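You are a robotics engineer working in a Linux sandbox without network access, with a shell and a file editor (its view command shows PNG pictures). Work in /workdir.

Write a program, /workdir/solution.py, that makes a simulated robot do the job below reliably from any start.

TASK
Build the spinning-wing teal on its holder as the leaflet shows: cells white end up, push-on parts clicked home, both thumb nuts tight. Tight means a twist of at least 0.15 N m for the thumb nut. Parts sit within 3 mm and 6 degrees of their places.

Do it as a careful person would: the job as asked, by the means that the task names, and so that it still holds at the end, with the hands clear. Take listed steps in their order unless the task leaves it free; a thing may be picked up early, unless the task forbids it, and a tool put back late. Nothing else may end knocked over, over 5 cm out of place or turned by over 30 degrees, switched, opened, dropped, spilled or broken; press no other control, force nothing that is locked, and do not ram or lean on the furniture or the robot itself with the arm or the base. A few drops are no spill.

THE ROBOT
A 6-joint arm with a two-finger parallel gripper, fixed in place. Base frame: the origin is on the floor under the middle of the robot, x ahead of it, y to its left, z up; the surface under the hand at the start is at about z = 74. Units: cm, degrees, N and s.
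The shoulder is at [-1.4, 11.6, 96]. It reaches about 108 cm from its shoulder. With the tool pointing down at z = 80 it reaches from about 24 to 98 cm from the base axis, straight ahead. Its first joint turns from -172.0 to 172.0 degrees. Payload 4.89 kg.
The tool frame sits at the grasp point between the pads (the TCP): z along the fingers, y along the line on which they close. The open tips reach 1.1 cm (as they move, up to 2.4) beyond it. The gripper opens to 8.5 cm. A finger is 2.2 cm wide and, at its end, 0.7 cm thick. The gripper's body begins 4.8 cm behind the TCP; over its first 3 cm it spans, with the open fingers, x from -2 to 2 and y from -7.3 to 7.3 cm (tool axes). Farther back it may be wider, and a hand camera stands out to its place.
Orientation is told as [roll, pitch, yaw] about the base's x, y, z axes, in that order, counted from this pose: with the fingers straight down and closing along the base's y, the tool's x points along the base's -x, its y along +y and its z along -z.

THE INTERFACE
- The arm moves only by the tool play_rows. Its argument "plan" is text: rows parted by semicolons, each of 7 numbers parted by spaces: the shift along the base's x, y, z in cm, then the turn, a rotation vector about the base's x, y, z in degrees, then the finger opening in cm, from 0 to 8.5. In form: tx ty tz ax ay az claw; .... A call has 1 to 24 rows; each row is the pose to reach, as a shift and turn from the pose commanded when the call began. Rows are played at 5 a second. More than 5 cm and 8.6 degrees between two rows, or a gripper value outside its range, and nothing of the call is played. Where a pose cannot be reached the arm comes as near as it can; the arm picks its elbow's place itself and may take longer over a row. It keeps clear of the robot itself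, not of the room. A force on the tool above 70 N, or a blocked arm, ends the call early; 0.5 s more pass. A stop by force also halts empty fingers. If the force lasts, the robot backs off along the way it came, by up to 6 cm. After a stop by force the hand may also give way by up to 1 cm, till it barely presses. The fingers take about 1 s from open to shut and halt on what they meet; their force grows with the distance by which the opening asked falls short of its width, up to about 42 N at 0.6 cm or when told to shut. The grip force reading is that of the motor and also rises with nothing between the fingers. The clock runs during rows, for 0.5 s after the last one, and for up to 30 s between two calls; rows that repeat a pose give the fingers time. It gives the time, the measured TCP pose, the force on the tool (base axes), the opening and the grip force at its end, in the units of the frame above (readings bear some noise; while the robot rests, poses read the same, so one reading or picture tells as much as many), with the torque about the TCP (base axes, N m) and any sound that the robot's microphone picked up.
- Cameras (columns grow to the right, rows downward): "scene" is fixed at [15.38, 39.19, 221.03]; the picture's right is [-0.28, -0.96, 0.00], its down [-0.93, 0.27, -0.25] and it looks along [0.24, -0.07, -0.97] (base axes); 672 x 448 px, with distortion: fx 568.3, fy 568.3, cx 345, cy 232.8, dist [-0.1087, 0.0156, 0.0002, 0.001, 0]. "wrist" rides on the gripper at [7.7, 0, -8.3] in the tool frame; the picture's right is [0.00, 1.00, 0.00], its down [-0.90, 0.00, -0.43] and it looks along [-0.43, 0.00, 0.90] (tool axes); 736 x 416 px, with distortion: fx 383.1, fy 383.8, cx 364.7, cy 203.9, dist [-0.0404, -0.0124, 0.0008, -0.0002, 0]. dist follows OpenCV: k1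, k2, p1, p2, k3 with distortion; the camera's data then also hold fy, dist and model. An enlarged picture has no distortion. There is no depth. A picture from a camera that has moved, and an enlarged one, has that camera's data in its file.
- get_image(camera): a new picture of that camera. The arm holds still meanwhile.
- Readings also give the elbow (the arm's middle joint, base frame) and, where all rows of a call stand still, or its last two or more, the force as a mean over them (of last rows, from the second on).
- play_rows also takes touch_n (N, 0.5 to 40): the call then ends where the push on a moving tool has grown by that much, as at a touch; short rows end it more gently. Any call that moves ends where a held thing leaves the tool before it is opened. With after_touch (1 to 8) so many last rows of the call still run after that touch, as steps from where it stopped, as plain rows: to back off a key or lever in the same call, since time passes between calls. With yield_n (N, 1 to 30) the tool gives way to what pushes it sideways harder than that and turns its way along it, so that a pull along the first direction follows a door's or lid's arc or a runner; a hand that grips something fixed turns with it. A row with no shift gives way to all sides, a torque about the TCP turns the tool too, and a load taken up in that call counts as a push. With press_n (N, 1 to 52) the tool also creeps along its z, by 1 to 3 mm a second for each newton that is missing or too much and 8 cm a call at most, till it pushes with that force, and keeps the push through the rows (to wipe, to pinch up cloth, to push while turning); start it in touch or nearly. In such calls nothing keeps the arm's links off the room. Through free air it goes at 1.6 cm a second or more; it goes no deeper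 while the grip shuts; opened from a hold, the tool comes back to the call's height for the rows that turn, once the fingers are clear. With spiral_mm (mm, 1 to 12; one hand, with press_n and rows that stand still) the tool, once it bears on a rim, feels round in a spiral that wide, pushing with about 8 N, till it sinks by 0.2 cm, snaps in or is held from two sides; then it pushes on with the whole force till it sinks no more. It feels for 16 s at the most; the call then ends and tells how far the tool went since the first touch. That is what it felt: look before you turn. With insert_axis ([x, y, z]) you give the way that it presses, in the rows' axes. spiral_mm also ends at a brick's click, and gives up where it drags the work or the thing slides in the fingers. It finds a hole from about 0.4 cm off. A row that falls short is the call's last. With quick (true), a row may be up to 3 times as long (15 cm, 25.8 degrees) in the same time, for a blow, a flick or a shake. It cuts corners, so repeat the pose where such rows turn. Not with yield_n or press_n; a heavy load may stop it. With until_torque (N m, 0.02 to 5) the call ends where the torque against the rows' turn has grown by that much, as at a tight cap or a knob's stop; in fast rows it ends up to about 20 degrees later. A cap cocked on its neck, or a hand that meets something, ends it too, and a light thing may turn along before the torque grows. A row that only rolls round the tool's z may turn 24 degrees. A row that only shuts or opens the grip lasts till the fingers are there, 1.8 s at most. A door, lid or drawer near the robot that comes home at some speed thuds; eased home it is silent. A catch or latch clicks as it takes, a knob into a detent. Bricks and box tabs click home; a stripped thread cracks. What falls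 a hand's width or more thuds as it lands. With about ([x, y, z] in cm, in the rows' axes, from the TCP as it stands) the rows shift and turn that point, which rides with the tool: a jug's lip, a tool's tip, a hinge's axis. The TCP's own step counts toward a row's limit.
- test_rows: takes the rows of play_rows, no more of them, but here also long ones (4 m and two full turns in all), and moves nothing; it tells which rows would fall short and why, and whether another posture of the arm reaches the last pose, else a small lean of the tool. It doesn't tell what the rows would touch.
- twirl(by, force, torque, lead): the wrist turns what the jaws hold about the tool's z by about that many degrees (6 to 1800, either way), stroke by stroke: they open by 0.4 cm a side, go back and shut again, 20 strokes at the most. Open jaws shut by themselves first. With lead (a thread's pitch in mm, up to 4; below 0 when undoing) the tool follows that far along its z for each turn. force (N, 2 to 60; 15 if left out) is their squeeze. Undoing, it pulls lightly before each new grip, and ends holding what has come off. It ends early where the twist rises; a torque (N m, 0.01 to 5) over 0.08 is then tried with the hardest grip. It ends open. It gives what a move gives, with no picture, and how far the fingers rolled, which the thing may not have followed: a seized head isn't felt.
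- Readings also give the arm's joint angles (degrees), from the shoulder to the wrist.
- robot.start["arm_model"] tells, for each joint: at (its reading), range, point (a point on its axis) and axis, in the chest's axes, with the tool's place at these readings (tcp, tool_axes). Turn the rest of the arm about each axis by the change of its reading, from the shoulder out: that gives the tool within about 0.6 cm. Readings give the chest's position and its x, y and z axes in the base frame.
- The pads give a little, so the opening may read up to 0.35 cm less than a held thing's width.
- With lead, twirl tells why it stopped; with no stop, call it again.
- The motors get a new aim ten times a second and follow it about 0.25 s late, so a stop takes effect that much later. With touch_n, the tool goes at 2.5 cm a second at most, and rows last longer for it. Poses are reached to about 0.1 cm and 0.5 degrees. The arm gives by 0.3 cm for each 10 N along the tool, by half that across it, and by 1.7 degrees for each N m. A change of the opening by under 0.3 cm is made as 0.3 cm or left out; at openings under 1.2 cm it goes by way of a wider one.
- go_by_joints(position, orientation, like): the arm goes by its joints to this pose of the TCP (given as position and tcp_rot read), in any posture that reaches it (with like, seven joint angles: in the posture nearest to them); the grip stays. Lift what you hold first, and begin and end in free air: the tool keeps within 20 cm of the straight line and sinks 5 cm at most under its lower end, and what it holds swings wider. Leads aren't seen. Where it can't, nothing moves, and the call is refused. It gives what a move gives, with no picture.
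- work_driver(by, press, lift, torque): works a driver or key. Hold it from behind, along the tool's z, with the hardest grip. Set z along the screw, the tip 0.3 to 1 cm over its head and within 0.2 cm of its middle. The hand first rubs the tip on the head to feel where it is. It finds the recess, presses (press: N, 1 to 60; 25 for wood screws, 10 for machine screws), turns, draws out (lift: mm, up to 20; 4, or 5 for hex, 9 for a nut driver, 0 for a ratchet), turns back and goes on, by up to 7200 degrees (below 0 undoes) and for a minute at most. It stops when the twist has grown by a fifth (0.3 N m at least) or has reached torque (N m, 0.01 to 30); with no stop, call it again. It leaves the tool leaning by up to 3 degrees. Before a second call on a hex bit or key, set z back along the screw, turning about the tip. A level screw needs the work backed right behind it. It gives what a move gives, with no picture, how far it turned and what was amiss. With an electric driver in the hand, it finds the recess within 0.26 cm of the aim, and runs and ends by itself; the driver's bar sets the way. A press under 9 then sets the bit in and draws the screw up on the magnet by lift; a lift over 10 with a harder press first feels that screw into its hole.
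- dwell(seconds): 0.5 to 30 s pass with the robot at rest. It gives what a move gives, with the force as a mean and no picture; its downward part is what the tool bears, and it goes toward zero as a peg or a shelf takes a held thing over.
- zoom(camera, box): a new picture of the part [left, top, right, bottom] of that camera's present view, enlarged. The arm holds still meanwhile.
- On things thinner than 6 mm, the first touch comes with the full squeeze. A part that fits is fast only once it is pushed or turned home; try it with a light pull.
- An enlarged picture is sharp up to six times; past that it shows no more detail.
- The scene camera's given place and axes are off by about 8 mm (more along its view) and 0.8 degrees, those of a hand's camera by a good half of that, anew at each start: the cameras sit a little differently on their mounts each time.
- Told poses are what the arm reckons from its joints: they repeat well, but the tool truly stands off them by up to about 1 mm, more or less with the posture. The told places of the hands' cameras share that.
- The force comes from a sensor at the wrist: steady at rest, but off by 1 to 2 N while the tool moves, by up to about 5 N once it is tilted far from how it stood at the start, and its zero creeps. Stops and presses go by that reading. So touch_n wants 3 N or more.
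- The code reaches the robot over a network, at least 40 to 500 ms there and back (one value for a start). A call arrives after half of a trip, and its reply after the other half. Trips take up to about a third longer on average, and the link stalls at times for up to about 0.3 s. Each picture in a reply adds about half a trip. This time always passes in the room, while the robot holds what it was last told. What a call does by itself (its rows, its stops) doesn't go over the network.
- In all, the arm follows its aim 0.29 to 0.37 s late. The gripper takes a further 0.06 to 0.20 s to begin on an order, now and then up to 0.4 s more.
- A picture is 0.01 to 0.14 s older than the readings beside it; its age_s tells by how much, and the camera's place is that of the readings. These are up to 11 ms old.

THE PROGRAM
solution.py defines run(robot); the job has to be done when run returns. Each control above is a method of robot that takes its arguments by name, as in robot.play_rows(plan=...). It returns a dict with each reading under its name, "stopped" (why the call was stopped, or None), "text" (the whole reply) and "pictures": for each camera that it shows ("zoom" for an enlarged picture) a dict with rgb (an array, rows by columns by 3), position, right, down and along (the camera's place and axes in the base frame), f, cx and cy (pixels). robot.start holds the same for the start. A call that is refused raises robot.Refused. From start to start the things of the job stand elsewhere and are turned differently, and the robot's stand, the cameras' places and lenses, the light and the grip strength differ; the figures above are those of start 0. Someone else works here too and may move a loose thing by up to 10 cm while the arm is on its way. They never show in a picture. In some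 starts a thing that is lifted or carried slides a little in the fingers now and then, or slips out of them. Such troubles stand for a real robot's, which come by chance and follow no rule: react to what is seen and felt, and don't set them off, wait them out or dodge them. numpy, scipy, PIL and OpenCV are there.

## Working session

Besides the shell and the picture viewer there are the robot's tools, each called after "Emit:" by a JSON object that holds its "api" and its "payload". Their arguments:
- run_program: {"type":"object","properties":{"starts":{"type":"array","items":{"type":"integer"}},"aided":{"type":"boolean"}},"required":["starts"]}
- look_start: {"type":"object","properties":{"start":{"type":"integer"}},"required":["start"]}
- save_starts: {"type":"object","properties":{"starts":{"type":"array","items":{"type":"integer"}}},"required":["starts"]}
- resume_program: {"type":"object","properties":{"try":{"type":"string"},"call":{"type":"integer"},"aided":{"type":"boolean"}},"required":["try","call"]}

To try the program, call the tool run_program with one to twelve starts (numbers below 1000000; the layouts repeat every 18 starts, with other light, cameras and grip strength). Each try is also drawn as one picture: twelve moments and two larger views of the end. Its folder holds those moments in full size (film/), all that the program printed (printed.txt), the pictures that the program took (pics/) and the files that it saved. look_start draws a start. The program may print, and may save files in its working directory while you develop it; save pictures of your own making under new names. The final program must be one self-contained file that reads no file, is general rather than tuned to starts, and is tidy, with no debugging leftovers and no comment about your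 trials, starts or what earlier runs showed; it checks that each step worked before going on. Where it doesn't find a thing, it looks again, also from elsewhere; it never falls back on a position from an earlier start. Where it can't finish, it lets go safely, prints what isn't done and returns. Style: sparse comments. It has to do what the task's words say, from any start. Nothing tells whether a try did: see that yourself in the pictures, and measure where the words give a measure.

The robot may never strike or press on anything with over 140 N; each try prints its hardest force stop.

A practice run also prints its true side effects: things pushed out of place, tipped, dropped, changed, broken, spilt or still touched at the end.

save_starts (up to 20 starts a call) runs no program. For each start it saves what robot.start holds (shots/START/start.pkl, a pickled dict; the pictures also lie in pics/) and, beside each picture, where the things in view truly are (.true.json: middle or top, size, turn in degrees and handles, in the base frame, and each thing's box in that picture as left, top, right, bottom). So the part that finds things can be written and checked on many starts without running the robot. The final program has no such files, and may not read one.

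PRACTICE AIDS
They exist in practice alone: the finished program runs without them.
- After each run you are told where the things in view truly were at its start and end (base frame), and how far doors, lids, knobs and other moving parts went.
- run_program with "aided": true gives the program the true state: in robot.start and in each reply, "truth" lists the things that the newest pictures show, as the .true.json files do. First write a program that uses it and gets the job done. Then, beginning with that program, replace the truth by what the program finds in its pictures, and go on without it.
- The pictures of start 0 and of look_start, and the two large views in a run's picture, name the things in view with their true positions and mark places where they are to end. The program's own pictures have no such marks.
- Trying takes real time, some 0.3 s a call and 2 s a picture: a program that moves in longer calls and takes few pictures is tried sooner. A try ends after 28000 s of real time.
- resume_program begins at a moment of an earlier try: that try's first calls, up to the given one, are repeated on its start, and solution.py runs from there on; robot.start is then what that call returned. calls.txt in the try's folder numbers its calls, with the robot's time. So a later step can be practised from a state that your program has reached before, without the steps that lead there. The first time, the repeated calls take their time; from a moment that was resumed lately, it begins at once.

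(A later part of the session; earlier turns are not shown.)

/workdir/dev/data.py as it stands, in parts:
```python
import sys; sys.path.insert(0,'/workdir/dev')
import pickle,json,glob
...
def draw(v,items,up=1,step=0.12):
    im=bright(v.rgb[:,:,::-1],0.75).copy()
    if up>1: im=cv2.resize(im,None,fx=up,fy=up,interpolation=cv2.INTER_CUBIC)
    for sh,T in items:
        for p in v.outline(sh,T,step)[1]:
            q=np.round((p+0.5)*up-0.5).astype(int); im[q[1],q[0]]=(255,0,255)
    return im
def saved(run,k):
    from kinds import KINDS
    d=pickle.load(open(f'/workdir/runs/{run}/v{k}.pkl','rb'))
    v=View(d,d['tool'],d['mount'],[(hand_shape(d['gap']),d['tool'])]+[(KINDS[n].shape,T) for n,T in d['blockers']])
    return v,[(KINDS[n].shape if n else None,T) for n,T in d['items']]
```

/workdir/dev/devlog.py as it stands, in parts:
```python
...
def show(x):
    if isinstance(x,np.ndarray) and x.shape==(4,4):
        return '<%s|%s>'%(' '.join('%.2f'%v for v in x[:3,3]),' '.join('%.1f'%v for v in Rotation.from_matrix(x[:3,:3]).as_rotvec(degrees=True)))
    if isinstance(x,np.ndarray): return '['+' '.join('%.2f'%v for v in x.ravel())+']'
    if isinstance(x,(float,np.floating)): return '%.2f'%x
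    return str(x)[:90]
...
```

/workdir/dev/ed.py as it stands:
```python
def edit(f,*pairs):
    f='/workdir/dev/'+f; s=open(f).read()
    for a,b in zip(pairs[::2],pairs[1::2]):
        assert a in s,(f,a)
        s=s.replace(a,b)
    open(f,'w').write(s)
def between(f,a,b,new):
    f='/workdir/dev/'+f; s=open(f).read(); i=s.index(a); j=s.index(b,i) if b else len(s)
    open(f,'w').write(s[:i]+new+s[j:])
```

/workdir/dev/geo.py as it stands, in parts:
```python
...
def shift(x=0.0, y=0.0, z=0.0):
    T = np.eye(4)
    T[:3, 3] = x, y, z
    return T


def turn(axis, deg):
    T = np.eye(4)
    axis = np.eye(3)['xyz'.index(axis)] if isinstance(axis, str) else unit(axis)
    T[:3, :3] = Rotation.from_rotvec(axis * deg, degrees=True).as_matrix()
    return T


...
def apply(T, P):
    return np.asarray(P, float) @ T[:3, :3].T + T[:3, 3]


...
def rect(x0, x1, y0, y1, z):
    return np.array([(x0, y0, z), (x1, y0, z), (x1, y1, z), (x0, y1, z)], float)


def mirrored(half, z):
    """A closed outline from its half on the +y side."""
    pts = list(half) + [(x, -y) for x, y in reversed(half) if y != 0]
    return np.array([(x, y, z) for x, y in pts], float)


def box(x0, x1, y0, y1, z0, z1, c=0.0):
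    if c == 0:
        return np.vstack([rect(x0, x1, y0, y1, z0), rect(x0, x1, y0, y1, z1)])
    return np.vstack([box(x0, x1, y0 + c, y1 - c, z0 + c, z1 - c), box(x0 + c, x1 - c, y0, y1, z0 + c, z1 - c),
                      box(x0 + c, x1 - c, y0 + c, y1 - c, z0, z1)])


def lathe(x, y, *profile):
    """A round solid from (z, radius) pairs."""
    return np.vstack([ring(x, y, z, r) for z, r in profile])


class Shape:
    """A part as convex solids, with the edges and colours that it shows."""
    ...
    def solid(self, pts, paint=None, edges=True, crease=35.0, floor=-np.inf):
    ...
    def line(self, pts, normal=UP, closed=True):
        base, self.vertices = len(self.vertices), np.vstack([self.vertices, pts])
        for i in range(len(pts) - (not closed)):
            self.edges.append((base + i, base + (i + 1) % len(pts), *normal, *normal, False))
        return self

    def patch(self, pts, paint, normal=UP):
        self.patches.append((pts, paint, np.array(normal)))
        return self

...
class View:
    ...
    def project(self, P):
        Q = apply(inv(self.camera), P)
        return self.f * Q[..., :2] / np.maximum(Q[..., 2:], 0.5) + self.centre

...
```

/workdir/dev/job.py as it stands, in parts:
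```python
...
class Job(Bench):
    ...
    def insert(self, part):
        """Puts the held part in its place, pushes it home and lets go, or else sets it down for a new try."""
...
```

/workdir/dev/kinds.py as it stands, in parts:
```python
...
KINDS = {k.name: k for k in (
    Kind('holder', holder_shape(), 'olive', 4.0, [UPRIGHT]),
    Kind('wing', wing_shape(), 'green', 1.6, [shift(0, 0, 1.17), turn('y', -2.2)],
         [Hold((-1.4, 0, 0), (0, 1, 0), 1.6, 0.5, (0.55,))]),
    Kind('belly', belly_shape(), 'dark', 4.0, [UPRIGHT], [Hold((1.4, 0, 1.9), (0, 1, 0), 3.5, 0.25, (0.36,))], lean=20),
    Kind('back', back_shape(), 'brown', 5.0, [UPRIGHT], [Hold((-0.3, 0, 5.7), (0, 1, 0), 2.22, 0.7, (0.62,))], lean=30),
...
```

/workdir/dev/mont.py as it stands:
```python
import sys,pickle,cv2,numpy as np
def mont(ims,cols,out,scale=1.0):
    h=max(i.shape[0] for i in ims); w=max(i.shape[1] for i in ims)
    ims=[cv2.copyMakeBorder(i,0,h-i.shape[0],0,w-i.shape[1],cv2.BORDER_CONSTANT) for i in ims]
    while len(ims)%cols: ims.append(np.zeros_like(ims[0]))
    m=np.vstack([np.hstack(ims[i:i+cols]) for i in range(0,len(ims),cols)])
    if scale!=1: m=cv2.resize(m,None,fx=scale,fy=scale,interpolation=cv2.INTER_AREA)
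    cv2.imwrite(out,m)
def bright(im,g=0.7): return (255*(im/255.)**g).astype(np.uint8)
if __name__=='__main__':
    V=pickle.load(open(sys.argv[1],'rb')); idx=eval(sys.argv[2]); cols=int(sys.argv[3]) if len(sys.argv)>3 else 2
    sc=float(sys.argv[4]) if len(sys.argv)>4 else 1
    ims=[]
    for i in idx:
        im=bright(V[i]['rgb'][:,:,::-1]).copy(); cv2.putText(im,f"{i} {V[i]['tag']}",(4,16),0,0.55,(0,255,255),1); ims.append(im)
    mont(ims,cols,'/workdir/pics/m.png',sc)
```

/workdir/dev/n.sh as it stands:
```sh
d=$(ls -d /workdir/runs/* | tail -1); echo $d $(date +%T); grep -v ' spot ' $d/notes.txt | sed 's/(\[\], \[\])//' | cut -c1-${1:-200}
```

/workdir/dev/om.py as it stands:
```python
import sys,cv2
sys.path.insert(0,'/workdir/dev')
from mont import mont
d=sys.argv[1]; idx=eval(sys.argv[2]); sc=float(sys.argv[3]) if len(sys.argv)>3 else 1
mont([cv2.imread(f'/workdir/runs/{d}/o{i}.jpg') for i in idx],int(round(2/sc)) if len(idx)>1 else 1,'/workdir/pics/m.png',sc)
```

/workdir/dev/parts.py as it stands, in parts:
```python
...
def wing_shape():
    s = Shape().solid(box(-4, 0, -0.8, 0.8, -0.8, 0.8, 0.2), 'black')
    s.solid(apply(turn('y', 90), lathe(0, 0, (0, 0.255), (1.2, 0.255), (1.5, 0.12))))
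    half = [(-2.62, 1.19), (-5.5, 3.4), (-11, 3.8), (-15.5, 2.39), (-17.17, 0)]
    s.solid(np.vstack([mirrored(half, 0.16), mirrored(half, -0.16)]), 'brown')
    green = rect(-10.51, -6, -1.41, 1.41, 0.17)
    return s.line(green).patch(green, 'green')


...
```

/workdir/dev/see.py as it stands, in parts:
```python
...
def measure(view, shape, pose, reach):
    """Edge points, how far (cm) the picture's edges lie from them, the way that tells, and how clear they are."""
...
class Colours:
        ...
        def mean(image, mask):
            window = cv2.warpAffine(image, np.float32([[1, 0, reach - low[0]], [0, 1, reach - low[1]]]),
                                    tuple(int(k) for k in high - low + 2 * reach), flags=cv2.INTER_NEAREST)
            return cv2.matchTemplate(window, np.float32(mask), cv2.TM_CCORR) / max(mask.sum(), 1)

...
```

Emit:
{"api": "resume_program", "payload": {"try": "015_start0", "call": 194}}

```text
start 0: the program ran to its end; ended at 523 s after 26 calls; force stops 0; side effects: none; picture: runs/027_start0/film.png
truly, at the start (base frame, cm): battery cell middle [47.8, 23.0, 75.6], turned -154.0 degrees; battery cell middle [43.1, 47.4, 75.6], turned -53.0 degrees; teal tail middle [74.8, 35.1, 74.4], turned -8.0 degrees; back shell middle [73.6, 50.7, 77.2], turned 172.0 degrees; belly shell middle [55.8, 34.7, 78.5], turned -178.0 degrees; wing motor middle [74.5, 23.7, 76.2], turned -14.0 degrees; battery bridge middle [71.2, 62.7, 74.5], turned -67.0 degrees; remote receiver middle [69.7, 2.3, 74.6], turned -139.0 degrees; thumb nut middle [47.7, 58.5, 74.7], turned 144.0 degrees; thumb nut middle [44.7, 64.1, 74.7], turned -7.0 degrees; teal head middle [56.7, 4.8, 75.7], turned 74.0 degrees; decoy wing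 middle [49.3, -14.0, 76.0], turned 0.0 degrees; decoy wing middle [60.3, -14.0, 76.0], turned 0.0 degrees
truly, at the end (base frame, cm): teal tail middle [72.1, 18.9, 81.5], turned 180.0 degrees; back shell middle [59.8, 19.1, 85.2], turned -180.0 degrees; belly shell middle [59.6, 19.0, 82.5], turned 180.0 degrees; thumb nut middle [47.7, 58.5, 74.7], turned 144.0 degrees; thumb nut middle [44.7, 64.1, 74.7], turned -7.0 degrees; teal head middle [56.7, 4.8, 75.7], turned 74.0 degrees; decoy wing middle [49.3, -14.0, 76.0], turned 0.0 degrees; decoy wing middle [60.3, -14.0, 76.0], turned 0.0 degrees; leaflet middle [92.7, 18.1, 87.3], turned -92.0 degrees
```

```bash
cd /workdir; sh dev/n.sh 150 | tail -3; python3 dev/om.py 027_start0 "[1,2,3,5,6,10]"
```

```text
216 v wing motor #10
218 v wing motor #11
220 v wing motor #12
```

View /workdir/pics/m.png

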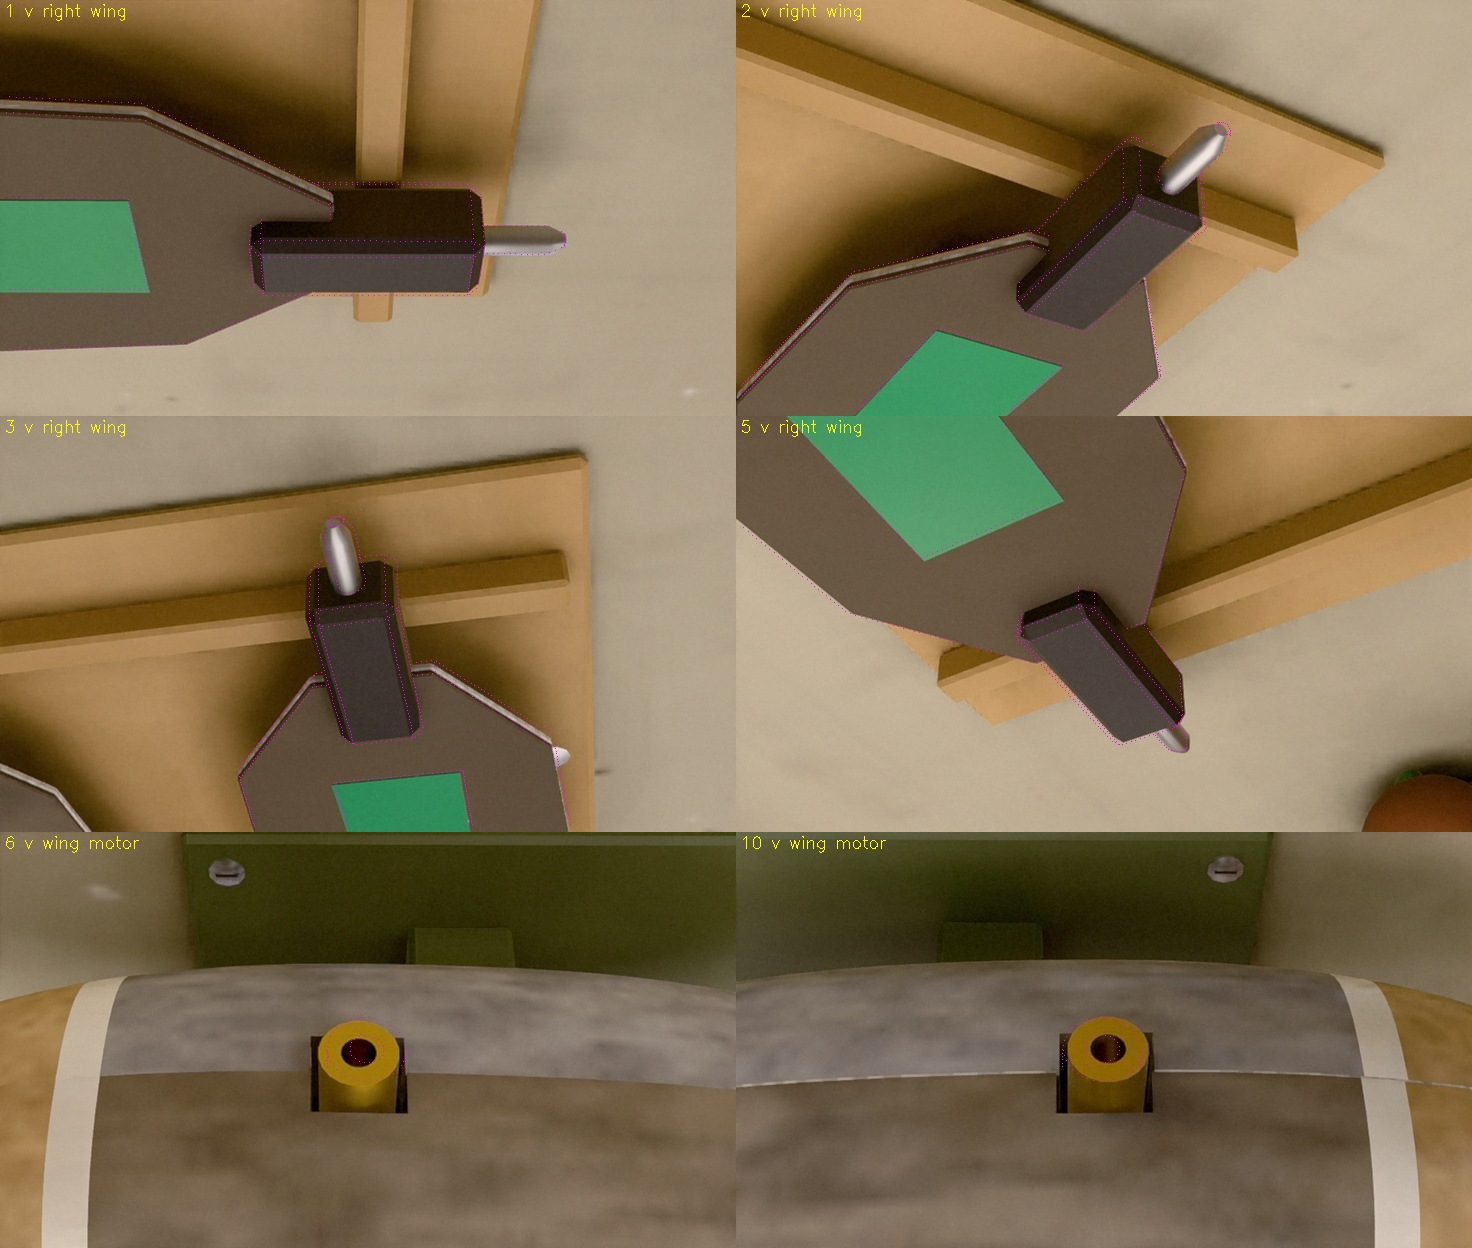

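```bash
cd /workdir; cat > /tmp/a.py <<'E'
import sys; sys.path.insert(0,'/workdir/dev')
from data import *; from kinds import *; from devlog import show
def wing(w,top,bot,L,c,t1,t0,g,pz,pl):
    s = Shape().solid(box(-L, 0, -w,w,-bot,top,c), 'black')
    s.solid(apply(shift(0,0,pz)@turn('y', 90), lathe(0, 0, (0, 0.255), (pl-0.3, 0.255), (pl, 0.12))))
    half = [(-2.62, 1.19), (-5.5, 3.4), (-11, 3.8), (-15.5, 2.39), (-17.17, 0)]
    s.solid(np.vstack([mirrored(half, t1), mirrored(half, -t0)]), 'brown')
    green = rect(-10.51, -6, -1.41, 1.41, g)
    return s.line(green).patch(green, 'green')
V=[saved('027_start0',k) for k in range(1,6)]; T=V[0][1][0][1]; V=[v for v,_ in V]
for v in V: v.blockers=v.blockers[:1]
def cost(p,T):
    S=wing(**p); T,s=fit(S,T,V,(1,1,0.5,2,2,5),(0.08,0.06)); tot=n=0
    for v in V:
        W,d,way,w,clear,_=measure(v,S,T,0.1); tot+=(w*clear*np.exp(-(d/0.035)**2)).sum(); n+=w.sum()
    return tot/n,T
p=dict(w=.8,top=.8,bot=.8,L=4.,c=.2,t1=.16,t0=.16,g=.17,pz=0,pl=1.5)
T,_=fit(wing(**p),T,V,(1,1,0.5,2,2,5)); best,T=cost(p,T); print(best,show(T))
for st in (0.05,0.03,0.015):
    for k in p:
        if k=='pz' and st==0: continue
        for sg in (1,-1):
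            while True:
                q=dict(p); q[k]+=sg*st
                if q['g']<=q['t1']: q['g']=q['t1']+0.005
                c,T2=cost(q,T)
                if c>best+3e-4: best,p,T=c,q,T2
                else: break
    print(round(best,3),{k:round(x,3) for k,x in p.items()},show(T))
M=KINDS['motor'].shape
for ks in (range(6,10),range(10,13)):
    U=[saved('027_start0',k) for k in ks]; T=U[0][1][0][1]; U=[v for v,_ in U]
    p,s=fit(M,T,U,(0.3,0.3,0.3,0.05,0.05,0.05)); print(s,show(inv(T)@p),show(T))
E
time python3 /tmp/a.py
```

```text
0.6479867249517487 <60.27 -6.17 75.96|-0.5 1.2 90.1>
0.749 {'w': 0.8, 'top': 0.7, 'bot': 0.85, 'L': 4.0, 'c': 0.2, 't1': 0.11, 't0': 0.16, 'g': 0.17, 'pz': 0, 'pl': 1.5} <60.27 -6.16 76.06|-0.2 0.2 90.1>
0.753 {'w': 0.8, 'top': 0.7, 'bot': 0.85, 'L': 4.0, 'c': 0.2, 't1': 0.11, 't0': 0.13, 'g': 0.17, 'pz': 0.03, 'pl': 1.5} <60.28 -6.16 76.06|-0.3 0.1 90.0>
0.755 {'w': 0.8, 'top': 0.7, 'bot': 0.85, 'L': 4.0, 'c': 0.2, 't1': 0.11, 't0': 0.13, 'g': 0.17, 'pz': 0.015, 'pl': 1.485} <60.28 -6.16 76.06|-0.3 0.1 90.0>
0.9279735490604275 <0.13 0.00 0.08|-0.0 0.0 0.0> <58.29 19.03 79.43|0.0 0.2 179.6>
0.8908626614055944 <0.09 0.03 0.03|0.0 -0.0 -0.0> <58.29 19.03 79.43|0.0 0.2 179.6>
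real	0m3.315s
user	0m3.382s
sys	0m0.097s
```

```bash
cd /workdir; python3 - <<'E'
import sys; sys.path.insert(0,'/workdir/dev')
from ed import *
edit('parts.py',"box(-4, 0, -0.8, 0.8, -0.8, 0.8, 0.2)","box(-4, 0, -0.8, 0.8, -0.8, 0.7, 0.2)","mirrored(half, 0.16), mirrored(half, -0.16)","mirrored(half, 0.11), mirrored(half, -0.13)")
edit('kinds.py',"shift(0, 0, 1.17)","shift(0, 0, 1.23)")
E
cat > /tmp/a.py <<'E'
import sys; sys.path.insert(0,'/workdir/dev')
from data import *; from kinds import *; from devlog import show
H=KINDS['head'].shape; ims=[]
for k in (3,4,5,6):
    v,it=saved('025_start0',k); T=it[0][1]
    im=draw(v,[],2); W,d,way,w,clear,width=measure(v,H,T,0.05); uv=v.project(W)
    for q,dd,c in zip(uv,d,clear):
        cv2.circle(im,tuple(int(x) for x in np.round((q+0.5)*2-0.5)),1,(255,0,0) if c<0.5 else (0,255,0) if abs(dd)<0.6*width else (255,0,255),-1)
    c=uv.mean(0).astype(int)*2; y0=int(np.clip(c[1]-300,0,832-600)); ims.append(im[y0:y0+600,c[0]-300:c[0]+300]); print(width,w.sum())
cv2.imwrite('/workdir/pics/m.png',np.vstack([np.hstack(ims[:2]),np.hstack(ims[2:])]))
E
python3 /tmp/a.py
```

```text
0.06601509078862344 318.2417146320289
0.06482683914418393 220.2327188363501
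0.05 209.70706188125328
0.052005283386172045 195.3105622197163
```

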